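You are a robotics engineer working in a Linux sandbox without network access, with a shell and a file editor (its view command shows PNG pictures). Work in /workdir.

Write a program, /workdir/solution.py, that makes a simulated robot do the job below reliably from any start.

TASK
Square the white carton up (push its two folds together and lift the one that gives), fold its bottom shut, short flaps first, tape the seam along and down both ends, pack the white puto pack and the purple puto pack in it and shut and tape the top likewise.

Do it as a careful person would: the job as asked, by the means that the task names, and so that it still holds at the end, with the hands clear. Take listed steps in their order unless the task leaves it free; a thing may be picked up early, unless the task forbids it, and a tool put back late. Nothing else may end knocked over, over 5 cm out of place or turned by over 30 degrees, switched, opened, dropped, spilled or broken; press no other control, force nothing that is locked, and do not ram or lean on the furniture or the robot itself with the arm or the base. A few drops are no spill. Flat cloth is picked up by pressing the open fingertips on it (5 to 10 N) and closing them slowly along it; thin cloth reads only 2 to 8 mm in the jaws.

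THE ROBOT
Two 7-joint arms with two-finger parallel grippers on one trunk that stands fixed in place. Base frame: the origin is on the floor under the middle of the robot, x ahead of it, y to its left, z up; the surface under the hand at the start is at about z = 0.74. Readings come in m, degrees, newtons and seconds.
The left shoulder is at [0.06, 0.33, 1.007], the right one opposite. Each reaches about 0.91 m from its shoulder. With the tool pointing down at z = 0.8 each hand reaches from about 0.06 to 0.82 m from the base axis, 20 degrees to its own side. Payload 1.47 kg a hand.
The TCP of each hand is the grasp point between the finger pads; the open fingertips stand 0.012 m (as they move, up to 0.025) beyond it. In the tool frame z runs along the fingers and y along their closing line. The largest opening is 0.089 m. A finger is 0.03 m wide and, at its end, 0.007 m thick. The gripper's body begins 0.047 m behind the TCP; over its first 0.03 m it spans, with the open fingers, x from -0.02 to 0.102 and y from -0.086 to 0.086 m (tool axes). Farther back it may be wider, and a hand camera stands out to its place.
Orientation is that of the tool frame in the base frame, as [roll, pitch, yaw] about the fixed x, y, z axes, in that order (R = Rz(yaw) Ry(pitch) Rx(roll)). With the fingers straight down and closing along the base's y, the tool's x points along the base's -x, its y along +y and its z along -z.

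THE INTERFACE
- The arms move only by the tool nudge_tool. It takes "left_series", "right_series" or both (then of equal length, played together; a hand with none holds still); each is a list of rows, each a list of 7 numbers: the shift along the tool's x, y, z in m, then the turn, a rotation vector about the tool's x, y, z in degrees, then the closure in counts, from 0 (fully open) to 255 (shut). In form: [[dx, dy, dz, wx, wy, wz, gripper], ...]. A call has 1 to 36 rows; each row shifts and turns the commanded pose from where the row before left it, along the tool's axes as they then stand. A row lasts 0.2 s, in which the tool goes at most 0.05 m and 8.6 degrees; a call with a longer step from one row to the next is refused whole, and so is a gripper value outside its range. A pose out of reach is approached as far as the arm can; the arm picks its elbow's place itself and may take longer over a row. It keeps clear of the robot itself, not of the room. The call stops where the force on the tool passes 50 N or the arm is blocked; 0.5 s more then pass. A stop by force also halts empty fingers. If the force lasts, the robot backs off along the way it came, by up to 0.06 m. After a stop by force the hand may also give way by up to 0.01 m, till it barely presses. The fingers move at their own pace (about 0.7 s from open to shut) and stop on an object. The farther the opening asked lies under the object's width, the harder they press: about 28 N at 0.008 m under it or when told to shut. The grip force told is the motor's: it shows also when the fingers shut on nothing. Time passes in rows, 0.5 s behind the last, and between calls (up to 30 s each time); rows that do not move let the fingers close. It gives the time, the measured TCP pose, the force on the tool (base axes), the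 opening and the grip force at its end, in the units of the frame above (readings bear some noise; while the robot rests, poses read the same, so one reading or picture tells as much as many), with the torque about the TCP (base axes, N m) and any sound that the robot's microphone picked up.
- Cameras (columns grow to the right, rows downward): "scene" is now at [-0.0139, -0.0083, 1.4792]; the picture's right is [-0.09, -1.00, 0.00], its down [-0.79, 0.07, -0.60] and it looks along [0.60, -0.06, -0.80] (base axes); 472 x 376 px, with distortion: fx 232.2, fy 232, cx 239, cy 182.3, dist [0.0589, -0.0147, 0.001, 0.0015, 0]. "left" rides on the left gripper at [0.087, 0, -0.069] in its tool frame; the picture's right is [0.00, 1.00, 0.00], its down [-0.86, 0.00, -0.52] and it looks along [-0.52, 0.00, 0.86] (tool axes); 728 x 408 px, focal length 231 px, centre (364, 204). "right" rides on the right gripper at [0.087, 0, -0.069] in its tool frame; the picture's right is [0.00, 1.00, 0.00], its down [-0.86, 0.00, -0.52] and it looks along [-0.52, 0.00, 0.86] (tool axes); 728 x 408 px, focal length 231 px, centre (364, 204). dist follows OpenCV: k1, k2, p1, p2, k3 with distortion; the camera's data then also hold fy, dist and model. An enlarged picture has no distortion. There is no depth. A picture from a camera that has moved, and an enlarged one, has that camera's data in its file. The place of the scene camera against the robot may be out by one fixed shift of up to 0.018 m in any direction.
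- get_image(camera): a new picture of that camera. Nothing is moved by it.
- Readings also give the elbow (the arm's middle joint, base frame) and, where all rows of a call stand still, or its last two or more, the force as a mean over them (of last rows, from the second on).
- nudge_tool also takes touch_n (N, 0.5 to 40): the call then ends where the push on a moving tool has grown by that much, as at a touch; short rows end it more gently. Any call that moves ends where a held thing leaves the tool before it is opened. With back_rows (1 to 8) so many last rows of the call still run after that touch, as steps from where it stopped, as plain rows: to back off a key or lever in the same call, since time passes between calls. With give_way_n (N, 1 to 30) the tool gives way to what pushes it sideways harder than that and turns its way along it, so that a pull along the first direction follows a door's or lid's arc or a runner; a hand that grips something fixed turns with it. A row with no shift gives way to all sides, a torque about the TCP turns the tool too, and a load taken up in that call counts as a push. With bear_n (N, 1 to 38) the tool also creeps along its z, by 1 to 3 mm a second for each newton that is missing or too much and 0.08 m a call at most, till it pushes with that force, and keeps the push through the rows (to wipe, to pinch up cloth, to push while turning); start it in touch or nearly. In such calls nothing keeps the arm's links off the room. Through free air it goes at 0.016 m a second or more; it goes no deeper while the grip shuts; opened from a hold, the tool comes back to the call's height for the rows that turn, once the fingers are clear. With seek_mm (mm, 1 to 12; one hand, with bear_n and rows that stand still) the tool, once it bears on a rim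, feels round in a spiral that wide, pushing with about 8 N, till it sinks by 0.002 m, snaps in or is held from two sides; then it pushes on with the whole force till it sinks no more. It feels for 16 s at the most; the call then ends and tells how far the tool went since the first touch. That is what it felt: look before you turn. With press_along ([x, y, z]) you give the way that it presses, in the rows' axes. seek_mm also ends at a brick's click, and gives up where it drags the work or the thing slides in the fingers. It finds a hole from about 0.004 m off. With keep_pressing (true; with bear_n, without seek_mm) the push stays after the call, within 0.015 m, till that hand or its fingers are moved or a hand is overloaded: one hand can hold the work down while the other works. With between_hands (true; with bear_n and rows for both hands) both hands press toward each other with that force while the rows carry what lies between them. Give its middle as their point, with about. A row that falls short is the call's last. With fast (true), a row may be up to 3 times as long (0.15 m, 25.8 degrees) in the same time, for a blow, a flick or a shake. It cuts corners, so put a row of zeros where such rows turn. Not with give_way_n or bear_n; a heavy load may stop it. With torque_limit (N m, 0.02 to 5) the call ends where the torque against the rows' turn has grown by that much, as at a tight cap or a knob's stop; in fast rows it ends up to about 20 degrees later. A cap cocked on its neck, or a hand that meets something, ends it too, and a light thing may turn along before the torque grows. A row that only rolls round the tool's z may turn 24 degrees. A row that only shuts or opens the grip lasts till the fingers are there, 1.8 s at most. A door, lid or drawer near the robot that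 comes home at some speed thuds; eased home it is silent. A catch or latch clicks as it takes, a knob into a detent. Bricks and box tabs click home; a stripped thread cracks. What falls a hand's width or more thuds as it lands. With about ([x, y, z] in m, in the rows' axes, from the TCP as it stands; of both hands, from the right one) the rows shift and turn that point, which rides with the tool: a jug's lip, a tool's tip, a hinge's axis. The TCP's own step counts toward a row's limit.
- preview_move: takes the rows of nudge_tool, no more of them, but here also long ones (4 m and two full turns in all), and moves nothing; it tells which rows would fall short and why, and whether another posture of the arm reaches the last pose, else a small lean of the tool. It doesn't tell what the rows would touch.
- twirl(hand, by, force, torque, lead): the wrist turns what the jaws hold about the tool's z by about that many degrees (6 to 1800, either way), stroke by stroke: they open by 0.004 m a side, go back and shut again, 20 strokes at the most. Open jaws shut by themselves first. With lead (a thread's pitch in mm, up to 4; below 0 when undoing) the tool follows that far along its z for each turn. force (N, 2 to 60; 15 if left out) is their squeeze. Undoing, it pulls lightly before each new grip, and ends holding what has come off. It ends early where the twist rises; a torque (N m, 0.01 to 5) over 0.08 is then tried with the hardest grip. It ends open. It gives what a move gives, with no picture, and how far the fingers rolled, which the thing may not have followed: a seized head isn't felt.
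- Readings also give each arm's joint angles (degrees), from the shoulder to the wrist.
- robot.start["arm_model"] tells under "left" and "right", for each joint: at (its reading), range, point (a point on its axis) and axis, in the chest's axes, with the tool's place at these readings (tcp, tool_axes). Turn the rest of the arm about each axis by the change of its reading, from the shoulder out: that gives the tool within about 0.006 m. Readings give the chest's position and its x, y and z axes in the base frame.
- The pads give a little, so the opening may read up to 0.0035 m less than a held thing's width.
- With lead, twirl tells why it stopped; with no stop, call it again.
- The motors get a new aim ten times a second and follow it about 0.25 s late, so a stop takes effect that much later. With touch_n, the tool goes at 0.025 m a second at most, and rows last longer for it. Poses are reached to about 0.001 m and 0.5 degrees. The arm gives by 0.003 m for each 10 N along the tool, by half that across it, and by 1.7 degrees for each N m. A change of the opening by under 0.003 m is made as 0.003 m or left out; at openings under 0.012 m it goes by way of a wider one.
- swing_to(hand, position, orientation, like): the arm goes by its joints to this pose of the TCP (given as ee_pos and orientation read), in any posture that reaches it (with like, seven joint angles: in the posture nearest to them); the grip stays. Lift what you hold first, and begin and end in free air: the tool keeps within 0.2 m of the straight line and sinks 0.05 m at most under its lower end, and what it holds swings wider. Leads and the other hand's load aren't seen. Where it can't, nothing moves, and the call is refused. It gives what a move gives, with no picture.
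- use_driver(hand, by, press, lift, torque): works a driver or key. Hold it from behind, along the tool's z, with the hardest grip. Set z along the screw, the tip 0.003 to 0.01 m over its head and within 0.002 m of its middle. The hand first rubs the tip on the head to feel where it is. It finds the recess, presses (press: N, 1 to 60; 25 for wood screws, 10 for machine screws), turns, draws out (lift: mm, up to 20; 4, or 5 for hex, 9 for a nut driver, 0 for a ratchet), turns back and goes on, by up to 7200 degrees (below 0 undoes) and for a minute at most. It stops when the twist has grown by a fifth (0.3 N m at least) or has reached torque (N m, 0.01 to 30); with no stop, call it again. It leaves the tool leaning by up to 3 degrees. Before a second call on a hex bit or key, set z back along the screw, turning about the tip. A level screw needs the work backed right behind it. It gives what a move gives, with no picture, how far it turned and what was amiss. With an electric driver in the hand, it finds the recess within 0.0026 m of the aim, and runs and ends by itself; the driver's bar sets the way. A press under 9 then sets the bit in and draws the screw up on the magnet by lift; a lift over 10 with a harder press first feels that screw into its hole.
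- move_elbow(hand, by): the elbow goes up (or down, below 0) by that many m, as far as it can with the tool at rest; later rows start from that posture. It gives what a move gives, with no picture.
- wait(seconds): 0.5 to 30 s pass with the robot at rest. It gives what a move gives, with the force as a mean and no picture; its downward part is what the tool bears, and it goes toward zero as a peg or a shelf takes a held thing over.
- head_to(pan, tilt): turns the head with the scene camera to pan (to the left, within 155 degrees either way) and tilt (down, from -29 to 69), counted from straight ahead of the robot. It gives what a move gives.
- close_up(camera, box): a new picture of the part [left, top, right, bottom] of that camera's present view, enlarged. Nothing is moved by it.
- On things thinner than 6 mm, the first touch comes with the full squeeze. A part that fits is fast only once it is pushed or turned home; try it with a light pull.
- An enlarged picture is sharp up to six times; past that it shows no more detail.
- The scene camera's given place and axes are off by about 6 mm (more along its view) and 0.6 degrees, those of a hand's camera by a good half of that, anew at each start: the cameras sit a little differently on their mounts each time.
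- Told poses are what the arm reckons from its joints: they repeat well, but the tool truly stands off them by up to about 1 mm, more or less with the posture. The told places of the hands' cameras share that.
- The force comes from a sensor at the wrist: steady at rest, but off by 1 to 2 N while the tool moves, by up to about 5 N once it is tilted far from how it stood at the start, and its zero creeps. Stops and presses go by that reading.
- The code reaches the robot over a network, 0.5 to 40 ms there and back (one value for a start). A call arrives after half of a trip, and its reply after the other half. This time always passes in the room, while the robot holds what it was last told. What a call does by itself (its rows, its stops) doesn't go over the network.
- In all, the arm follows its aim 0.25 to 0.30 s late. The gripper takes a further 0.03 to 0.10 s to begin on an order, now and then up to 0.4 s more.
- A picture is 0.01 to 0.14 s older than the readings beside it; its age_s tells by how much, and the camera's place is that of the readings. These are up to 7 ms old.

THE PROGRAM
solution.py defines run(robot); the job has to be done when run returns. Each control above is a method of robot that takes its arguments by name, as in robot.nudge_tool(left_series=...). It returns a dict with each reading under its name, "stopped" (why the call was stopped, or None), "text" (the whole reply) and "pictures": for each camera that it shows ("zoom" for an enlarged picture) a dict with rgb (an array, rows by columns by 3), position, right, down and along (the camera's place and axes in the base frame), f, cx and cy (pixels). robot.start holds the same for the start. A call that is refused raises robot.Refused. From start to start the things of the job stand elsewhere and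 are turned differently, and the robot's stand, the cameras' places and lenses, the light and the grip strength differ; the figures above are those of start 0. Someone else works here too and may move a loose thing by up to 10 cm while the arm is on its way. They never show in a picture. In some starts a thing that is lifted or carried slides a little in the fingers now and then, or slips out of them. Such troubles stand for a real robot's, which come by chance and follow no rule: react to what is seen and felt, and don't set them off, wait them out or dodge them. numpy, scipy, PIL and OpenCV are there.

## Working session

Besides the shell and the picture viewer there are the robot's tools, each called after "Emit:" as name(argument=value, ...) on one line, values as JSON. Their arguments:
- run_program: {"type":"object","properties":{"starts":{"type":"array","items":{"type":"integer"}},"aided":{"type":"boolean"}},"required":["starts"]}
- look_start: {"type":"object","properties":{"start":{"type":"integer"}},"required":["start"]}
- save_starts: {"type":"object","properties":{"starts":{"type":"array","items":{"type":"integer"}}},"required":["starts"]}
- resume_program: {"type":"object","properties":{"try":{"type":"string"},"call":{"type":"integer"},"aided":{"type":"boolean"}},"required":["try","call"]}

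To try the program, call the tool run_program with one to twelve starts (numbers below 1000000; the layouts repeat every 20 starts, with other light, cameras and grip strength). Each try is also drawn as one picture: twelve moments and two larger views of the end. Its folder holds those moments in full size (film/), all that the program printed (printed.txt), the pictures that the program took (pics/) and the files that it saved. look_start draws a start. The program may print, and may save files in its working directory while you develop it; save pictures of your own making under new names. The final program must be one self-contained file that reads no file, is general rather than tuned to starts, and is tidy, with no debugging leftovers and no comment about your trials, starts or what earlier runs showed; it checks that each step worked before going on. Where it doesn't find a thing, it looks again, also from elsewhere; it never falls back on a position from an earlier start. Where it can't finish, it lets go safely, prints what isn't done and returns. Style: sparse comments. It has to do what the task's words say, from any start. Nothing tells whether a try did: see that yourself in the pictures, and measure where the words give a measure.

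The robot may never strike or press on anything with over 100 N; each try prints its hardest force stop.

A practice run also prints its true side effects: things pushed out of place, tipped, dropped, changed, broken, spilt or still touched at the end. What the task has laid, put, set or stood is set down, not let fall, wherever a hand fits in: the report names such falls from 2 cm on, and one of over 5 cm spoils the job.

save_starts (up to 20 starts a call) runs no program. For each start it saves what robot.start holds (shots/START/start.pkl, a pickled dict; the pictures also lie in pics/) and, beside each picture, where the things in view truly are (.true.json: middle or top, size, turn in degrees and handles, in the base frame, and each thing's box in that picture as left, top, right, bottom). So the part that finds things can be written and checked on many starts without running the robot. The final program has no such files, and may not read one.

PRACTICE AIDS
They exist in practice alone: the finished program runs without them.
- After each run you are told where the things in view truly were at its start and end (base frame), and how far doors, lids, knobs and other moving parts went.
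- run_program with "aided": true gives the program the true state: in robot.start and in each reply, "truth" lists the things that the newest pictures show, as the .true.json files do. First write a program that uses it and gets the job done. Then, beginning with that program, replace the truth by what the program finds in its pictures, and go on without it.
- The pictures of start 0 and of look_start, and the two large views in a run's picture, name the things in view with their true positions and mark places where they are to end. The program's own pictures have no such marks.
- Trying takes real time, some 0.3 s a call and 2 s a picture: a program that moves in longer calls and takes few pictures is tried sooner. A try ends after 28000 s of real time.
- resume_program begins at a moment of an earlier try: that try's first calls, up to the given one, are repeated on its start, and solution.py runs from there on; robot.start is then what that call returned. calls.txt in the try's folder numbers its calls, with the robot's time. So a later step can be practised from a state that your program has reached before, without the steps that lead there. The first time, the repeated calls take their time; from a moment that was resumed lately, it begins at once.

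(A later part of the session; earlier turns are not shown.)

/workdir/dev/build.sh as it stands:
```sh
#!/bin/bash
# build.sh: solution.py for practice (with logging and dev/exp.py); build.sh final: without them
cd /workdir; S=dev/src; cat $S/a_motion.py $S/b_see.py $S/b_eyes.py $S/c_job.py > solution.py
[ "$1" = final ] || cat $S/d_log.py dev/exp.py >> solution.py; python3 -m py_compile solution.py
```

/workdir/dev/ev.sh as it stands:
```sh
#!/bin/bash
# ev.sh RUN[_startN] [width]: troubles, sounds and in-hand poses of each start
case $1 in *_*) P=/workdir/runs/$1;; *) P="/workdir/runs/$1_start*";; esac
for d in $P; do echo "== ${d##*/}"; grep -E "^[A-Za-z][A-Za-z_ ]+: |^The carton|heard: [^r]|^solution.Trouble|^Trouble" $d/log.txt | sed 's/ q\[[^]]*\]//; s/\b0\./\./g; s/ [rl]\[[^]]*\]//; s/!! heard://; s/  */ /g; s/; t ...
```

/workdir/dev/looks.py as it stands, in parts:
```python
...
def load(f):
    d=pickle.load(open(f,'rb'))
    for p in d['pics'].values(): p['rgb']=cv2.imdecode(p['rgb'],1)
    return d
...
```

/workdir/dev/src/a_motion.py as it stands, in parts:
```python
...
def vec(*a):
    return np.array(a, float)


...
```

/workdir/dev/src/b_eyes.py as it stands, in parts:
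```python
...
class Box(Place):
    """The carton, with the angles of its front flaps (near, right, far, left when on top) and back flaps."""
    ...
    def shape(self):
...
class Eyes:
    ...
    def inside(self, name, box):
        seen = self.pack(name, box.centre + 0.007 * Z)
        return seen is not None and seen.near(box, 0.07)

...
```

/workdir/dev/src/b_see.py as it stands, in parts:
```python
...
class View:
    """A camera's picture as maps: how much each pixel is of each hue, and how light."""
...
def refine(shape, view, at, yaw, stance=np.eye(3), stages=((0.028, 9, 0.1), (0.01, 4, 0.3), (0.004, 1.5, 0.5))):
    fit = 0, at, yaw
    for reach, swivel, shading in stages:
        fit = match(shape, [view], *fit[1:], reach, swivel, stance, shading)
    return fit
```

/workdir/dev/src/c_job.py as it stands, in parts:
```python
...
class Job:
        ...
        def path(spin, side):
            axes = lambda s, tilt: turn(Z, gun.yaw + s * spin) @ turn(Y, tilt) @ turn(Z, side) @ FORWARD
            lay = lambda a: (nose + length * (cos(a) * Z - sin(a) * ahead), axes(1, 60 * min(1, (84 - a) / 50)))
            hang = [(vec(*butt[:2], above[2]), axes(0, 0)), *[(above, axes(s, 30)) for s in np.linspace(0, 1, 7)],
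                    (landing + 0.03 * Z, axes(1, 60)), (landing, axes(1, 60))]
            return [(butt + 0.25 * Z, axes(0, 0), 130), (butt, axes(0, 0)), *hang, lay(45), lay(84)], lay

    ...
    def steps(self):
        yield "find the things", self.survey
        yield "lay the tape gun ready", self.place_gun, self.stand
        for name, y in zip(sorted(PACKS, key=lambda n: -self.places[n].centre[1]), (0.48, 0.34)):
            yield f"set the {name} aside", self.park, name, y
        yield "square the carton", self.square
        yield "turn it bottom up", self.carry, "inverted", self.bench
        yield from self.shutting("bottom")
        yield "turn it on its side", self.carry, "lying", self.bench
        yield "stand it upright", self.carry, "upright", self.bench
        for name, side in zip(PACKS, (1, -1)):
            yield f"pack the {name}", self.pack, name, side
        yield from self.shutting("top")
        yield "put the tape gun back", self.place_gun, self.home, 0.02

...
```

```bash
cd /workdir; cat dev/tape.py; ls runs/083_start90 runs/083_start90/film; ls runs/083_start90/pics | wc -l; ls runs/083_start90/pics | tail -12; head -c 1500 runs/083_start90/calls.txt; cat $(ls runs/083_start90/pics/*.json | tail -1)
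```

```text
"""tape.py RUN...: rectified top and end faces at each positive/negative tape check; tail lengths in mm."""
import sys,glob,re,pickle,cv2,numpy as np
sys.path.insert(0,'/workdir'); import solution as M
def pic(d,n):
    v=pickle.load(open(f'{d}/view{n:03d}.pkl','rb')); p=dict(v['pics'][v['camera']]); p['rgb']=cv2.imdecode(p['rgb'],1); return p
def warp(p,o,u,v,w,h):
    a,b=np.meshgrid(np.arange(w),np.arange(h)); P=o+a[...,None]*u*.001+b[...,None]*v*.001-np.array(p['position'])
    z=P@p['along']; return cv2.remap(np.ascontiguousarray(p['rgb']),np.float32(p['cx']+p['f']*(P@p['right'])/z),np.float32(p['cy']+p['f']*(P@p['down'])/z),cv2.INTER_CUBIC)
rows=[]
for d in [x for r in sys.argv[1:] for x in sorted(glob.glob(f'/workdir/runs/{r}*'))]:
    L=open(d+'/log.txt').read().splitlines(); row=[]; o=d.split('/')[-1]
    for i,l in enumerate(L):
        m=re.match(r'\s+V(\d+) taped True',l)
        if not m or 'carton' not in L[i-1]: continue
        n=int(m[1]); k=re.search(r'carton (\w+) \[\s*(\S+)\s+(\S+)\s*\] (\S+)',L[i-1]); box=M.Box(M.vec(float(k[2]),float(k[3])),float(k[4]),k[1])
        tiles=[]
        for cam,out in ((n-2,box.left),(n-1,-box.left)):
            p=pic(d,cam); at=M.refine(box.folded(M.SHUT).shape() if k[1]=='upright' else M.Box(box.centre,box.yaw,k[1],M.SHUT,0).shape(),M.View(p),box.centre,box.yaw)[1]
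            f=box.face+at-box.centre
            top=warp(p,f-.05*box.far,box.far,out,100,113); end=warp(p,f+.113*out-.05*box.far,box.far,-M.Z,100,110)
            im=np.vstack([top,end]); lg=np.log(np.float32(im[:,38:62])+6).mean(1); amber=(lg[:,1]-lg[:,2])>.35
            t=amber[113:]; o+=f" {k[1][:3]} seam {amber[:113].mean():.2f} tail {np.argmin(np.r_[t[5:],False])+5}"
            im=np.uint8(np.clip(np.float32(im)*170/np.percentile(im,90),0,255)); im[[113,163],:12]=(255,0,255); tiles.append(im)
        row+=tiles
    print(o); row=(row+[np.zeros((223,100,3),np.uint8)]*4)[:2]+row[-2:] if row else [np.zeros((223,100,3),np.uint8)]*4
    im=np.hstack(row); cv2.putText(im,d.split('start')[-1],(2,14),0,.5,(0,0,255),1); rows.append(np.pad(im,((0,4),(0,10),(0,0))))
rows+=[np.zeros_like(rows[0])]*(-len(rows)%3)
cv2.imwrite('/workdir/dev/m.png',np.vstack([np.hstack(rows[i:i+3]) for i in range(0,len(rows),3)])[...,::-1])
runs/083_start90:
calls.txt
film
film.png
pics
printed.txt
solution.py

runs/083_start90/film:
00_0s.png
01_67s.png
02_109s.png
03_194s.png
04_318s.png
05_425s.png
06_546s.png
07_599s.png
08_706s.png
09_805s.png
10_857s.png
11_950s.png
304
586_right.json
586_right.png
594_left.json
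594_left.png
595_right.json
595_right.png
596_scene.json
596_scene.png
598_right.json
598_right.png
608_right.json
608_right.png
1 1.2 s nudge_tool
2 5.6 s swing_to
3 8.6 s swing_to
4 8.6 s get_image
5 8.6 s get_image
6 8.7 s get_image
7 14.0 s nudge_tool
8 14.0 s get_image
9 14.1 s get_image
10 14.1 s get_image
11 18.4 s nudge_tool
12 18.4 s get_image
13 19.1 s get_image
14 22.6 s nudge_tool
15 22.6 s get_image
16 26.2 s nudge_tool
17 26.2 s get_image
18 29.9 s nudge_tool
19 29.9 s get_image
20 33.7 s nudge_tool
21 35.6 s nudge_tool
22 38.2 s nudge_tool
23 39.3 s nudge_tool
24 41.6 s nudge_tool
25 43.3 s nudge_tool
26 44.6 s nudge_tool
27 46.8 s nudge_tool
28 48.1 s nudge_tool
29 48.1 s get_image
30 52.1 s nudge_tool
31 52.1 s get_image
32 55.0 s nudge_tool
33 55.0 s get_image
34 56.7 s nudge_tool
35 56.7 s get_image
36 58.8 s nudge_tool
37 62.3 s nudge_tool
38 63.4 s nudge_tool
39 66.9 s nudge_tool
40 70.3 s nudge_tool
41 71.4 s nudge_tool
42 72.9 s nudge_tool
43 75.4 s nudge_tool
44 75.4 s get_image
45 77.5 s nudge_tool
46 77.6 s get_image
47 79.1 s nudge_tool
48 79.1 s get_image
49 80.6 s nudge_tool
50 83.3 s nudge_tool
51 84.4 s nudge_tool
52 87.5 s nudge_tool
53 90.9 s nudge_tool
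54 92.1 s nudge_tool
55 93.7 s nudge_tool
56 97.0 s nudge_tool
57 97.0 s get_image
58 97.0 s get_image
59 97.1 s get_image
60 99.1 s nudge_tool
61 101.0 s nudge_tool
62 102.6 s nudge_tool
63 103.3 s nudge_tool
64 107.3 s nudge_tool
65 109.4 s nudge_tool
66 112.6 s nudge_tool
67 112.6 s get_image
68 112.7 s get_image
69 112.7 s get_image
70 116.9 s nudge_tool
71 116.9 s get_image
72 116.9 s get_image
73 117.0 s get_image
{"position": [0.5496, -0.4052, 1.1638], "right": [-0.0026, -1.0, -0.0024], "down": [-0.9999, 0.0026, 0.0109], "along": [-0.0109, 0.0024, -0.9999], "f": 231.4, "cx": 364.0, "cy": 204.0, "age_s": 0.051}
```

View /workdir/runs/083_start90/film.png

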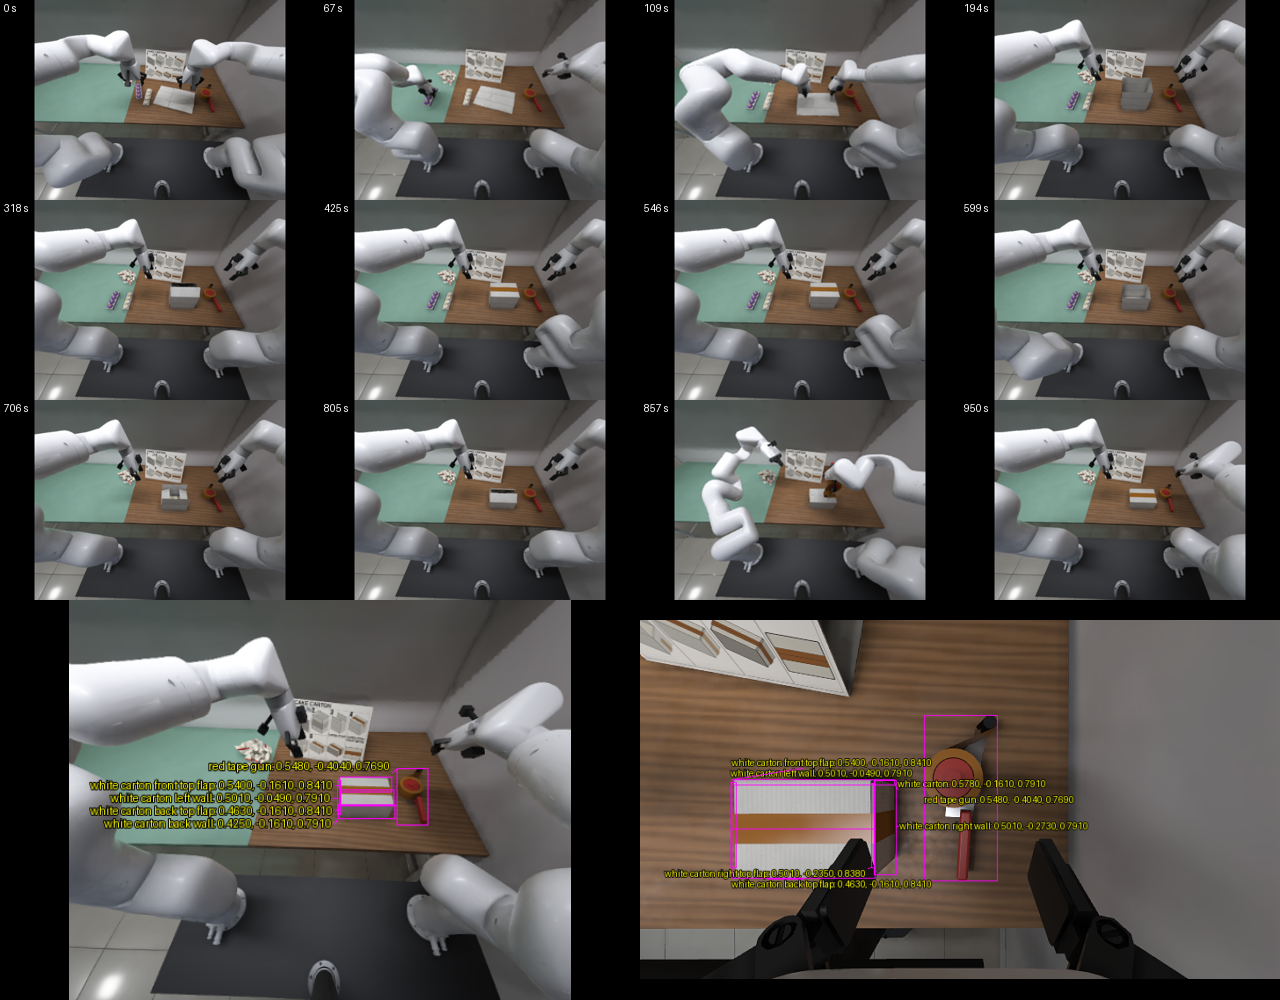

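```bash
cd /workdir; cat > dev/proof.py <<'E'
"""proof.py RUN: from the saved pictures of a final build: bottom tape (both ends), the packed carton, top tape (both ends)."""
import sys,glob,re,json,cv2,numpy as np
from multiprocessing import Pool
sys.path.insert(0,'/workdir'); import solution as M
def pic(f):
    p=json.load(open(f[:-4]+'.json')); p['rgb']=cv2.imread(f)[...,::-1]; return p
def warp(p,o,u,v,w,h):
    a,b=np.meshgrid(np.arange(w),np.arange(h)); P=o+a[...,None]*u*.001+b[...,None]*v*.001-np.array(p['position'])
    z=P@p['along']; return cv2.remap(np.ascontiguousarray(p['rgb']),np.float32(p['cx']+p['f']*(P@p['right'])/z),np.float32(p['cy']+p['f']*(P@p['down'])/z),cv2.INTER_CUBIC)
def norm(im): return np.uint8(np.clip(np.float32(im)*170/np.percentile(im,90),0,255))
def one(d):
    fs={int(f.split('/')[-1][:-4].split('_')[0]):f for f in glob.glob(d+'/pics/*.png')}
    looks=[];inside=[]
    for n in sorted(fs):
        if 'left' in fs[n]:
            p=json.load(open(fs[n][:-4]+'.json'))
            if 'right' in fs.get(n+1,''):
                q=json.load(open(fs[n+1][:-4]+'.json'))
                if p['along'][1]<-.6 and q['along'][1]>.6 and p['position'][2]>1.1: looks.append((n,(np.array(p['position'])+q['position'])/2))
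            elif abs(p['position'][1]+.09)<.08 and abs(p['along'][0])<.1 and p['position'][2]<1.15 and p['along'][1]>0: inside.append(n)
    spot=[(n,c) for n,c in looks if c[1]<-.14]
    ends=[max((x for x in spot if x[0]<inside[0]),key=lambda x:x[0]),spot[-1]]
    tiles=[]
    for (n,c),stance in zip(ends,('inverted','upright')):
        for k,s in ((n,1),(n+1,-1)):
            p=pic(fs[k]); box=M.Box(c,0,stance,M.SHUT,90*(stance=='upright'))
            _,at,yaw=M.refine(box.shape(),M.View(p),box.centre,0,stages=((.024,6,.7),(.009,2.5,.8),(.004,1.2,.8))); box=box.at(at,yaw); out=s*box.left
            im=norm(np.vstack([warp(p,box.face-.04*box.far,box.far,out,80,113),warp(p,box.face+.113*out-.04*box.far,box.far,-M.Z,80,110)]))
            im[[113,163],:10]=(255,0,255); tiles.append(im)
    p=pic(fs[inside[-1]]); c=[c for n,c in looks if n>inside[-1]][0]
    tiles.insert(2,norm(warp(p,M.vec(c[0]-.085,c[1]+.1115,M.TABLE+.04),M.X,-M.Y,170,223)))
    im=np.ascontiguousarray(np.hstack(tiles)); cv2.putText(im,d.split('start')[-1],(2,14),0,.5,(0,0,255),1)
    return np.pad(im,((0,4),(0,10),(0,0)))
ds=[x for r in sys.argv[1:] for x in sorted(glob.glob(f'/workdir/runs/{r}*'),key=lambda s:int(s.split('start')[-1]))]
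rows=Pool(4).map(one,ds); rows+=[np.zeros_like(rows[0])]*(-len(rows)%3)
cv2.imwrite('/workdir/dev/m.png',np.vstack([np.hstack(rows[i:i+3]) for i in range(0,len(rows),3)])[...,::-1])
E
python3 dev/proof.py 083
```

```text
(no output)
```

View /workdir/dev/m.png

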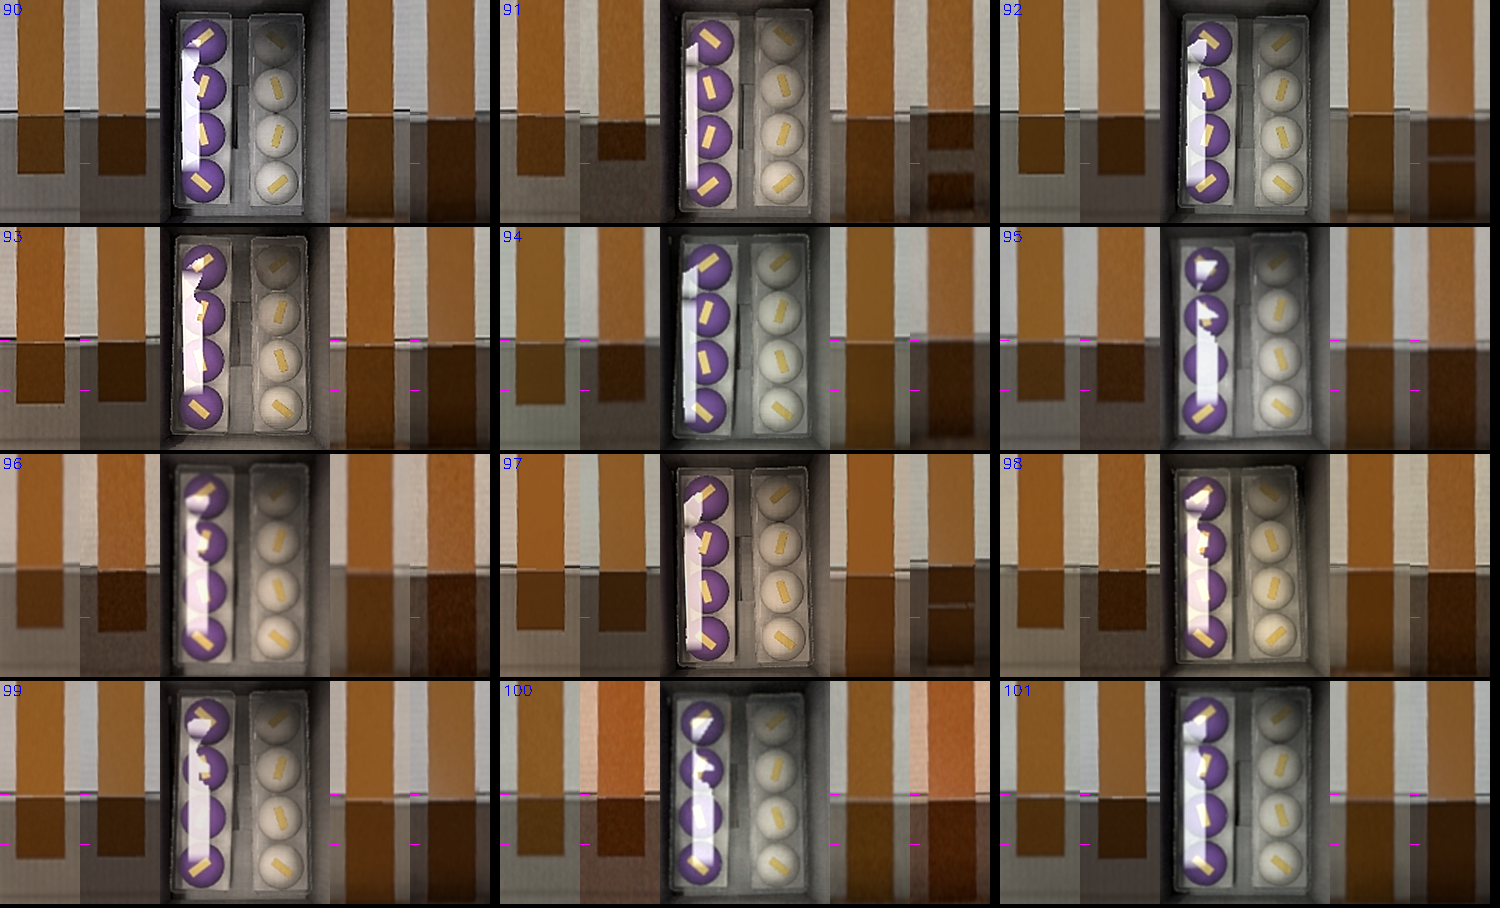

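```bash
cd /workdir; dev/build.sh; cat dev/exp.py | head -20
```

```text
run = guarded(run)
```

Emit:
run_program(starts=[90,91,97])

```text
start 90: the program ran to its end; ended at 809 s after 490 calls; force stops 0; side effects: none; picture: runs/084_start90/film.png
truly, at the start (base frame, m): white puto pack middle [0.542, 0.16, 0.762], turned 176.0 degrees; white carton inside top [0.519, -0.02, 0.818], turned -106.0 degrees; purple puto pack middle [0.613, 0.264, 0.762], turned 13.0 degrees; white carton back bottom flap middle [0.436, -0.152, 0.75], turned to 0.0 degrees (shut 90.0, open 0.0); white carton back wall middle [0.52, -0.177, 0.75], turned to 178.0 degrees (shut 90.0, open 0.0); white carton front bottom flap middle [0.478, -0.008, 0.741], turned to 0.0 degrees (shut 90.0, open 0.0); white carton back top flap middle [0.605, -0.201, 0.75], turned to 0.0 degrees (shut 90.0, open 0.0); white carton left bottom flap middle [0.491, 0.024, 0.748], turned to 0.0 degrees (shut 90.0, open 0.0); white carton left wall middle [0.572, 0.001, 0.748], turned to 2.0 degrees (shut 90.0, open 0.0); white carton front top flap middle [0.647, -0.057, 0.741], turned to 0.0 degrees (shut 90.0, open 0.0); white carton left top flap middle [0.653, -0.023, 0.748], turned to 0.0 degrees (shut 90.0, open 0.0); red tape gun middle [0.547, -0.409, 0.769], turned -3.0 degrees
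truly, at the end (base frame, m): white carton middle [0.579, -0.162, 0.791], turned -90.0 degrees; white carton right top flap middle [0.503, -0.235, 0.838], turned to 90.0 degrees (shut 90.0, open 0.0); red tape gun middle [0.548, -0.405, 0.769], turned -3.0 degrees; white carton right wall middle [0.502, -0.273, 0.791], turned to 89.8 degrees (shut 90.0, open 0.0); white carton left top flap middle [0.503, -0.088, 0.838], turned to 90.0 degrees (shut 90.0, open 0.0); white carton left wall middle [0.503, -0.05, 0.791], turned to 89.8 degrees (shut 90.0, open 0.0); white carton front top flap middle [0.541, -0.162, 0.841], turned to 90.3 degrees (shut 90.0, open 0.0); white carton back top flap middle [0.464, -0.162, 0.841], turned to 90.1 degrees (shut 90.0, open 0.0); white carton back wall middle [0.426, -0.162, 0.791], turned to 90.2 degrees (shut 90.0, open 0.0)
truly, parts that move: white carton back bottom flap turns from 90 (shut) to 0 (open) degrees: 0 at the start, 0 to 90.3 on the way, 90 at the end; white carton back wall turns from 90 (shut) to 0 (open) degrees: 178 at the start, 45 to 178 on the way, 90.2 at the end; white carton front bottom flap turns from 90 (shut) to 0 (open) degrees: 0 at the start, 0 to 90.3 on the way, 90 at the end; white carton back top flap turns from 90 (shut) to 0 (open) degrees: 0 at the start, -3.7 to 90.3 on the way, 90.1 at the end; white carton left bottom flap turns from 90 (shut) to 0 (open) degrees: 0 at the start, 0 to 115.4 on the way, 89.7 at the end; white carton left wall turns from 90 (shut) to 0 (open) degrees: 2 at the start, 2 to 135 on the way, 89.8 at the end; white carton front top flap turns from 90 (shut) to 0 (open) degrees: 0 at the start, -1.7 to 90.3 on the way, 90.3 at the end; white carton left top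 flap turns from 90 (shut) to 0 (open) degrees: 0 at the start, 0 to 112.9 on the way, 90 at the end

start 91: the program ran to its end; ended at 879 s after 533 calls; force stops 0; side effects: none; picture: runs/084_start91/film.png
truly, at the start (base frame, m): white carton middle [0.395, -0.126, 0.741], turned -111.0 degrees; white puto pack middle [0.432, 0.076, 0.762], turned 158.0 degrees; white carton inside top [0.353, -0.11, 0.818], turned -111.0 degrees; purple puto pack middle [0.459, 0.221, 0.762], turned 163.0 degrees; white carton left top flap middle [0.486, -0.124, 0.748], turned to 0.0 degrees (shut 90.0, open 0.0); white carton front top flap middle [0.477, -0.158, 0.741], turned to 0.0 degrees (shut 90.0, open 0.0); white carton left wall middle [0.407, -0.094, 0.748], turned to 2.0 degrees (shut 90.0, open 0.0); white carton back top flap middle [0.423, -0.298, 0.75], turned to 0.0 degrees (shut 90.0, open 0.0); white carton back wall middle [0.341, -0.266, 0.75], turned to 178.0 degrees (shut 90.0, open 0.0); white carton left bottom flap middle [0.329, -0.063, 0.748], turned to 0.0 degrees (shut 90.0, open 0.0); white carton front bottom flap middle [0.313, -0.095, 0.741], turned to 0.0 degrees (shut 90.0, open 0.0); white carton back bottom flap middle [0.259, -0.234, 0.75], turned to 0.0 degrees (shut 90.0, open 0.0); carton leaflet middle [0.712, -0.129, 0.873], turned -74.0 degrees; steamer cloth middle [0.722, 0.315, 0.767], its own corners [[0.644, 0.368, 0.743], [0.611, 0.264, 0.742], [0.756, 0.244, 0.74], [0.75, 0.453, 0.787]], 25% lying open; red tape gun middle [0.492, -0.549, 0.769], turned 20.0 degrees
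truly, at the end (base frame, m): white carton middle [0.489, -0.16, 0.791], turned -90.0 degrees; red tape gun middle [0.493, -0.548, 0.769], turned 20.0 degrees; white carton left top flap middle [0.412, -0.086, 0.838], turned to 89.9 degrees (shut 90.0, open 0.0); white carton left wall middle [0.412, -0.048, 0.791], turned to 90.0 degrees (shut 90.0, open 0.0); white carton back top flap middle [0.373, -0.16, 0.841], turned to 90.1 degrees (shut 90.0, open 0.0); white carton front top flap middle [0.451, -0.16, 0.841], turned to 90.2 degrees (shut 90.0, open 0.0); white carton right top flap middle [0.412, -0.234, 0.838], turned to 89.9 degrees (shut 90.0, open 0.0); white carton right wall middle [0.412, -0.272, 0.791], turned to 90.0 degrees (shut 90.0, open 0.0); white carton back wall middle [0.335, -0.16, 0.791], turned to 90.0 degrees (shut 90.0, open 0.0)
truly, parts that move: white carton left top flap turns from 90 (shut) to 0 (open) degrees: 0 at the start, 0 to 115.1 on the way, 89.9 at the end; white carton front top flap turns from 90 (shut) to 0 (open) degrees: 0 at the start, -1.5 to 90.3 on the way, 90.2 at the end; white carton left wall turns from 90 (shut) to 0 (open) degrees: 2 at the start, 2 to 134.7 on the way, 90 at the end; white carton back top flap turns from 90 (shut) to 0 (open) degrees: 0 at the start, -3 to 90.3 on the way, 90.1 at the end; white carton back wall turns from 90 (shut) to 0 (open) degrees: 178 at the start, 45.3 to 178 on the way, 90 at the end; white carton left bottom flap turns from 90 (shut) to 0 (open) degrees: 0 at the start, 0 to 124 on the way, 89.7 at the end; white carton front bottom flap turns from 90 (shut) to 0 (open) degrees: 0 at the start, 0 to 90.3 on the way, 90 at the end; white carton back bottom flap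 turns from 90 (shut) to 0 (open) degrees: 0 at the start, -1.2 to 90.3 on the way, 90 at the end

start 97: the program ran to its end; ended at 857 s after 516 calls; force stops 0; side effects: none; picture: runs/084_start97/film.png
truly, at the start (base frame, m): white puto pack middle [0.492, 0.011, 0.762], turned -5.0 degrees; white carton inside top [0.487, -0.169, 0.818], turned -102.0 degrees; purple puto pack middle [0.455, 0.165, 0.762], turned -60.0 degrees; white carton back bottom flap middle [0.414, -0.307, 0.75], turned to 0.0 degrees (shut 90.0, open 0.0); white carton back wall middle [0.501, -0.325, 0.75], turned to 178.0 degrees (shut 90.0, open 0.0); white carton front bottom flap middle [0.445, -0.16, 0.741], turned to 0.0 degrees (shut 90.0, open 0.0); white carton left bottom flap middle [0.455, -0.126, 0.748], turned to 0.0 degrees (shut 90.0, open 0.0); white carton left wall middle [0.538, -0.143, 0.748], turned to 2.0 degrees (shut 90.0, open 0.0); white carton back top flap middle [0.587, -0.342, 0.75], turned to 0.0 degrees (shut 90.0, open 0.0); white carton front top flap middle [0.617, -0.196, 0.741], turned to 0.0 degrees (shut 90.0, open 0.0); white carton left top flap middle [0.621, -0.16, 0.748], turned to 0.0 degrees (shut 90.0, open 0.0); red tape gun middle [0.487, -0.536, 0.769], turned 18.0 degrees
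truly, at the end (base frame, m): white carton middle [0.571, -0.161, 0.791], turned -90.0 degrees; red tape gun middle [0.489, -0.539, 0.769], turned 17.0 degrees; white carton left top flap middle [0.495, -0.087, 0.838], turned to 89.9 degrees (shut 90.0, open 0.0); white carton left wall middle [0.495, -0.049, 0.791], turned to 89.8 degrees (shut 90.0, open 0.0); white carton back top flap middle [0.456, -0.161, 0.841], turned to 90.1 degrees (shut 90.0, open 0.0); white carton front top flap middle [0.533, -0.161, 0.841], turned to 90.3 degrees (shut 90.0, open 0.0); white carton right top flap middle [0.494, -0.234, 0.838], turned to 89.9 degrees (shut 90.0, open 0.0); white carton right wall middle [0.494, -0.272, 0.791], turned to 89.8 degrees (shut 90.0, open 0.0); white carton back wall middle [0.418, -0.16, 0.791], turned to 90.2 degrees (shut 90.0, open 0.0)
truly, parts that move: white carton back bottom flap turns from 90 (shut) to 0 (open) degrees: 0 at the start, -1.3 to 90.3 on the way, 90 at the end; white carton back wall turns from 90 (shut) to 0 (open) degrees: 178 at the start, 45.1 to 178 on the way, 90.2 at the end; white carton front bottom flap turns from 90 (shut) to 0 (open) degrees: 0 at the start, 0 to 90.3 on the way, 90 at the end; white carton left bottom flap turns from 90 (shut) to 0 (open) degrees: 0 at the start, 0 to 122.7 on the way, 89.7 at the end; white carton left wall turns from 90 (shut) to 0 (open) degrees: 2 at the start, 2 to 134.9 on the way, 89.8 at the end; white carton back top flap turns from 90 (shut) to 0 (open) degrees: 0 at the start, -2.8 to 90.3 on the way, 90.1 at the end; white carton front top flap turns from 90 (shut) to 0 (open) degrees: 0 at the start, -1.4 to 90.3 on the way, 90.3 at the end; white carton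 left top flap turns from 90 (shut) to 0 (open) degrees: 0 at the start, 0 to 113.3 on the way, 89.9 at the end
```

```bash
cd /workdir; dev/ev.sh 084; python3 dev/tape.py 084; for s in 90 91 97; do echo == $s; grep -n -A22 "take_gun.*SW\|adopt" runs/084_start$s/log.txt | grep -v "^--" | grep -i "held_gun\|roll:\|tape_first" | cut -c1-130 | head -44; done
```

```text
== 084_start90
391 roll_down_and_cut:1388 F[.6 5.3 -.2] snap ;755 roll_down_and_cut:1388 F[.6 5.8 .3] snap ;The carton is squared, packed, shut and taped.;
== 084_start91
fold the near bottom flap: a flap jams;443 roll_down_and_cut:1388 F[-.1 6.9 .1] snap ;820 roll:1319 F[-.1 5.5 1.7] snap, rip ;821 roll_down_and_cut:1388 F[.4 4.6 -.6] snap ;The carton is squared, packed, shut and taped.;
== 084_start97
406 roll_down_and_cut:1388 F[.2 4.9 .2] snap ;pack the purple pack: a finger came down on the purple pack;799 roll:1319 F[-.4 5.1 1.9] snap, rip ;800 roll_down_and_cut:1388 F[.3 6.1 .8] snap ;The carton is squared, packed, shut and taped.;
084_start90 inv seam 1.00 tail 61 inv seam 1.00 tail 62 upr seam 1.00 tail 103 upr seam 1.00 tail 107
084_start91 inv seam 1.00 tail 63 inv seam 1.00 tail 6 upr seam 1.00 tail 109 upr seam 0.99 tail 40
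084_start97 inv seam 1.00 tail 63 inv seam 1.00 tail 63 upr seam 1.00 tail 107 upr seam 0.98 tail 38
== 90
152-   V66 held_gun pitch -1.0 grip [-3. -5. -1.]
153-335 tape_first_end:1341 r[0.502 -0.338 1.071] F[0.3 -0.2 -3.8]  
154-337 roll:1319 r[0.502 -0.313 1.072] F[-0.7 -6.6 0.6] e[-0 -3 -1] !! heard: rip  
155-338 roll:1319 r[0.502 -0.313 1.088] F[-0.5 -6.1 -0.7] e[0 -3 -1] !! heard: rip  
156-339 roll:1319 r[0.501 -0.313 1.106] F[-0.6 -5.6 -0.7] e[-0 -3 -1] !! heard: rip  
157-342 roll:1319 r[0.502 -0.301 1.126] F[-0.4 -0.4 2.9] !! heard: rip  
158-343 roll:1319 r[0.502 -0.301 1.126] F[-0.1 -0.7 7.2] e[-0 -0 3]  
159-344 roll:1319 r[0.502 -0.277 1.126] F[-0.8 -0.9 7.1] e[0 -1 3] !! heard: rip  
160-346 roll:1319 r[0.501 -0.252 1.126] F[-0.4 -0.8 7.2] e[-0 -0 3] !! heard: rip  
161-348 tape_first_end:1351 l[0.499 -0.091 0.999] F[-0.1 0.1 -0.4]  
162-348 tape_first_end:1351 l[0.499 -0.091 0.999] F[-0.1 0.1 -0.4]  
165-357 roll:1319 r[0.501 -0.182 1.13 ] F[-0.5 -0.3 2.2]  
166-357 roll:1319 r[0.502 -0.181 1.13 ] F[-1.3 -0.4 7.7] e[0 1 5] !! heard: rip  
167-359 roll:1319 r[0.502 -0.111 1.126] F[-0.4 -0.9 9 ] e[1 0 5] !! heard: rip  
168-360 roll:1319 r[0.502 -0.112 1.126] F[-0.2 -0.4 7.6] e[0 0 4]  
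169-362 roll:1319 r[0.501 -0.047 1.115] F[-0.4 -0.2 8.3] e[0 -0 3] !! heard: rip  
170-362 roll:1319 r[0.502 -0.046 1.116] F[-0.4 -0.8 7.1] e[1 0 3]  
171-364 roll:1319 r[0.502 0.015 1.099] F[0.2 -0.5 7.1] e[1 -1 2] !! heard: rip  
172-366 roll:1319 r[0.501 0.074 1.077] F[-0.1 -0.5 8.4] e[1 -1 2] !! heard: rip  
173-366 roll:1319 r[0.502 0.074 1.077] F[-0.5 -0.2 7.3] e[2 -1 1]  
338-   V133 held_gun pitch -0.5 grip [-3. -5.  0.]
339-699 tape_first_end:1341 r[0.499 -0.342 0.998] F[0.1 0 -3.8]  
340-701 roll:1319 r[0.5 -0.317 1 ] F[-0.4 -5.2 0.6] e[-1 -3 0] !! heard: rip  
341-702 roll:1319 r[0.5 -0.316 1.016] F[-0.1 -5.1 -0.9] e[-0 -2 -1]  
342-703 roll:1319 r[0.501 -0.317 1.033] F[-0.5 -5.3 -0.9] e[0 -3 -2] !! heard: rip  
343-706 roll:1319 r[0.5 -0.304 1.052] F[0 0.3 0 ] !! heard: rip  
344-707 roll:1319 r[0.501 -0.305 1.052] F[0.2 -0.8 6.7] e[0 -1 3]  
345-708 roll:1319 r[0.501 -0.281 1.052] F[0 -0.8 7.4] e[-0 -1 3] !! heard: rip  
346-710 roll:1319 r[0.5 -0.255 1.052] F[0.2 -1 7.1] e[-0 0 3] !! heard: rip  
347-712 tape_first_end:1351 l[0.5 -0.094 0.924] F[-0.1 -0.2 -0.3]  
348-712 tape_first_end:1351 l[0.5 -0.094 0.924] F[-0.1 -0.2 -0.3]  
351-720 roll:1319 r[0.501 -0.185 1.056] F[0.1 0 2.6] !! heard: rip  
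352-721 roll:1319 r[0.502 -0.184 1.056] F[-0.5 0.2 8.3] e[1 2 5]  
353-722 roll:1319 r[0.502 -0.184 1.056] F[-0.3 0.6 8.3] e[1 1 4]  
354-723 roll:1319 r[0.502 -0.184 1.056] F[0.2 0.4 7 ] e[1 1 4]  
355-724 roll:1319 r[0.502 -0.115 1.052] F[-0.1 -0.7 8.8] e[0 0 4] !! heard: rip  
356-725 roll:1319 r[0.502 -0.114 1.052] F[-0.2 -0.7 6.8] e[0 1 3]  
357-727 roll:1319 r[0.502 -0.049 1.041] F[-0.3 -0.9 6.8] e[0 1 2] !! heard: rip  
358-729 roll:1319 r[0.503 0.013 1.025] F[0.2 -0.7 7.6] e[1 -0 2] !! heard: rip  
359-730 roll:1319 r[0.503 0.071 1.002] F[-0.3 -0.4 7.6] !! heard: rip  
== 91
171-   V72 held_gun pitch -0.5 grip [-1. -5.  2.]
172-374 tape_first_end:1341 r[0.411 -0.343 1.071] F[-0.4 -0.2 -2.8]  
173-376 roll:1319 r[0.411 -0.316 1.073] F[-0.2 -6 0.5] !! heard: rip  
174-377 roll:1319 r[0.411 -0.316 1.088] F[-0.1 -6.2 -0.8] e[-0 -1 -2]  
175-378 roll:1319 r[0.411 -0.317 1.108] F[0.5 -5.3 1.1] !! heard: rip  
176-381 roll:1319 r[0.411 -0.305 1.125] F[-0.4 0.1 0.2] !! heard: rip  
177-382 roll:1319 r[0.412 -0.305 1.121] F[0 -0.2 -0.7]  
178-383 roll:1319 r[0.411 -0.306 1.119] F[0.2 -0.2 3.6]  
179-384 roll:1319 r[0.411 -0.306 1.119] F[0.4 -1 6.7] e[-0 -1 3]  
180-385 roll:1319 r[0.411 -0.282 1.119] F[0.6 -1.4 6.9] e[0 -0 3] !! heard: rip  
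181-387 roll:1319 r[0.411 -0.257 1.119] F[0.3 -1.1 6.5] e[-0 -1 3] !! heard: rip  
182-389 tape_first_end:1351 l[0.409 -0.096 1 ] F[-0.1 0.2 -0.1]  
183-389 tape_first_end:1351 l[0.409 -0.096 1 ] F[-0.1 0.2 -0.1]  
186-401 roll:1319 r[0.411 -0.187 1.123] F[0.3 -0.8 1.4]  
187-402 roll:1319 r[0.411 -0.186 1.123] F[-0.1 -0.6 8.5] e[0 0 5] !! heard: rip  
188-402 roll:1319 r[0.411 -0.186 1.123] F[-0.1 -0.3 8.9] e[-0 1 4]  
189-403 roll:1319 r[0.411 -0.186 1.123] F[-0.1 0 7.3] e[-0 0 4]  
190-405 roll:1319 r[0.41 -0.116 1.119] F[-0.2 -1.8 7.3] e[-0 1 4] !! heard: rip  
191-407 roll:1319 r[0.409 -0.051 1.109] F[0.2 -1.3 9.1] e[-1 0 4] !! heard: rip  
192-408 roll:1319 r[0.41 -0.052 1.109] F[0.5 -1.1 7.2] e[-1 -0 3]  
367-   V139 held_gun pitch -0.5 grip [-2. -5.  3.]
368-753 tape_first_end:1341 r[0.409 -0.347 0.999] F[-0.1 0.1 -4 ]  
369-755 roll:1319 r[0.41 -0.32 1 ] F[0.3 -3.6 0.2]  
370-756 roll:1319 r[0.41 -0.316 1 ] F[-0.1 -4.9 0.5] !! heard: rip  
371-757 roll:1319 r[0.409 -0.316 1.016] F[-0.1 -4.6 0.1] !! heard: rip  
372-758 roll:1319 r[0.41 -0.315 1.016] F[-0.5 -5.7 0.7]  
373-759 roll:1319 r[0.41 -0.314 1.036] F[0.1 -4.9 1.9] !! heard: rip  
374-762 roll:1319 r[0.41 -0.304 1.053] F[0.3 -0.1 0.2]  
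375-763 roll:1319 r[0.41 -0.303 1.048] F[0.3 -0.3 0.2]  
376-764 roll:1319 r[0.41 -0.304 1.046] F[0.3 -0.7 2.5]  
377-764 roll:1319 r[0.41 -0.304 1.046] F[0.7 -1.4 6.6] e[-0 -0 2]  
378-766 roll:1319 r[0.41 -0.28 1.046] F[0.3 -1.4 7.4] e[0 -0 2] !! heard: rip  
379-767 roll:1319 r[0.411 -0.255 1.045] F[0.6 -1 7.2] e[1 -0 2] !! heard: rip  
380-770 tape_first_end:1351 l[0.409 -0.101 0.926] F[-0.1 -0.2 -0.5]  
381-770 tape_first_end:1351 l[0.409 -0.101 0.926] F[-0.1 -0.2 -0.5]  
384-782 roll:1319 r[0.411 -0.185 1.049] F[0.2 -0.4 1.8]  
385-782 roll:1319 r[0.41 -0.183 1.049] F[-0.2 -1.4 9.2] e[0 1 5] !! heard: rip  
386-783 roll:1319 r[0.41 -0.184 1.049] F[-0.1 -0.7 7.8] e[0 1 3]  
387-785 roll:1319 r[0.41 -0.113 1.045] F[-0.3 -1.1 9.1] e[0 1 3] !! heard: rip  
388-786 roll:1319 r[0.411 -0.114 1.046] F[-0.3 -0.8 7.1] e[0 0 2]  
== 97
153-   V66 held_gun pitch 0.5 grip [-4. -0.  4.]
154-342 tape_first_end:1341 r[0.492 -0.346 1.073] F[-0.6 -1.2 -3.6]  
155-344 roll:1319 r[0.493 -0.32 1.073] F[-0.4 -3.1 0.4] e[0 -2 -1]  
156-345 roll:1319 r[0.494 -0.316 1.073] F[-0.7 -4.9 0.7] e[1 -3 -1] !! heard: rip  
157-346 roll:1319 r[0.493 -0.316 1.09 ] F[-0.3 -4.5 -0.1] e[0 -3 -2]  
158-346 roll:1319 r[0.493 -0.314 1.09 ] F[-0.5 -5.9 0.6] e[0 -3 -1]  
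159-348 roll:1319 r[0.493 -0.314 1.107] F[-0.2 -5.1 -0.2] e[0 -3 -2] !! heard: rip  
160-350 roll:1319 r[0.494 -0.302 1.126] F[0.1 -0.1 0.2] !! heard: rip  
161-351 roll:1319 r[0.493 -0.302 1.124] F[0.3 -0.4 4.6]  
162-352 roll:1319 r[0.493 -0.302 1.124] F[0.3 -0.6 7.1] e[-0 -1 2]  
163-353 roll:1319 r[0.494 -0.278 1.124] F[-0.2 -0.5 7.4] e[0 -1 2] !! heard: rip  
164-355 roll:1319 r[0.493 -0.253 1.124] F[-0.2 -0.6 7.3] e[-0 -1 2] !! heard: rip  
165-357 tape_first_end:1351 l[0.493 -0.098 1 ] F[-0.2 0 0.3]  
166-357 tape_first_end:1351 l[0.493 -0.098 1 ] F[-0.2 0 0.3]  
169-368 roll:1319 r[0.494 -0.183 1.128] F[-0.1 -0.2 2.6] !! heard: rip  
170-368 roll:1319 r[0.494 -0.181 1.128] F[-0.4 -0.5 8 ] e[0 1 4]  
171-370 roll:1319 r[0.494 -0.111 1.125] F[-0.3 -0.7 9.7] e[-0 1 4] !! heard: rip  
172-371 roll:1319 r[0.494 -0.111 1.125] F[0 -0.6 7.6] e[-0 1 3]  
173-372 roll:1319 r[0.495 -0.046 1.115] F[-0.6 -0.5 7.7] e[-0 -0 3] !! heard: rip  
174-374 roll:1319 r[0.495 0.016 1.098] F[-0.6 -0.6 8 ] e[-1 -0 3] !! heard: rip  
358-   V139 held_gun pitch 0.5 grip [-4. -0.  4.]
359-739 tape_first_end:1341 r[0.492 -0.348 0.999] F[-0.9 -1 -3.1]  
360-741 roll:1319 r[0.492 -0.321 1 ] F[-0.1 -2.4 0.4]  
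361-742 roll:1319 r[0.492 -0.318 1.001] F[0.1 -4.4 0.7] e[0 -3 1] !! heard: rip  
362-742 roll:1319 r[0.492 -0.315 1 ] F[0.3 -5.6 0.4] e[0 -3 0]  
363-744 roll:1319 r[0.493 -0.315 1.016] F[-0.5 -5.5 -0.2] e[1 -2 -1]  
364-745 roll:1319 r[0.492 -0.315 1.035] F[0.2 -5.3 -0.6] e[0 -3 -1] !! heard: rip  
365-747 roll:1319 r[0.493 -0.304 1.053] F[0.2 -0.1 0.4] !! heard: rip  
366-748 roll:1319 r[0.493 -0.304 1.05 ] F[-0.1 0.3 1.3]  
367-749 roll:1319 r[0.492 -0.304 1.05 ] F[0.2 -0.9 7.7] e[0 -1 3]  
368-751 roll:1319 r[0.493 -0.28 1.05 ] F[0.4 -0.9 7.8] e[0 -1 3] !! heard: rip  
369-752 roll:1319 r[0.493 -0.255 1.05 ] F[0.1 -0.9 7.7] e[0 -1 3] !! heard: rip  
370-754 tape_first_end:1351 l[0.491 -0.1 0.926] F[0 0.2 -0.1]  
371-754 tape_first_end:1351 l[0.491 -0.1 0.926] F[0 0.2 -0.1]  
374-764 roll:1319 r[0.493 -0.183 1.054] F[0.1 0.1 3.3] e[0 0 3] !! heard: rip  
375-764 roll:1319 r[0.493 -0.184 1.054] F[0.2 0.5 6 ] e[0 -0 5]  
376-766 roll:1319 r[0.493 -0.115 1.051] F[-0.2 -0.9 8.2] e[0 -1 6] !! heard: rip  
377-768 roll:1319 r[0.493 -0.049 1.04 ] F[-0.2 -0.8 8.1] e[0 -1 6] !! heard: rip  
378-770 roll:1319 r[0.494 0.013 1.025] F[0.3 -1 7.2] e[1 -1 6] !! heard: rip  
379-771 roll:1319 r[0.493 0.073 1.003] F[-0.6 -0.5 8.7] e[-0 -1 6] !! heard: rip  
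```

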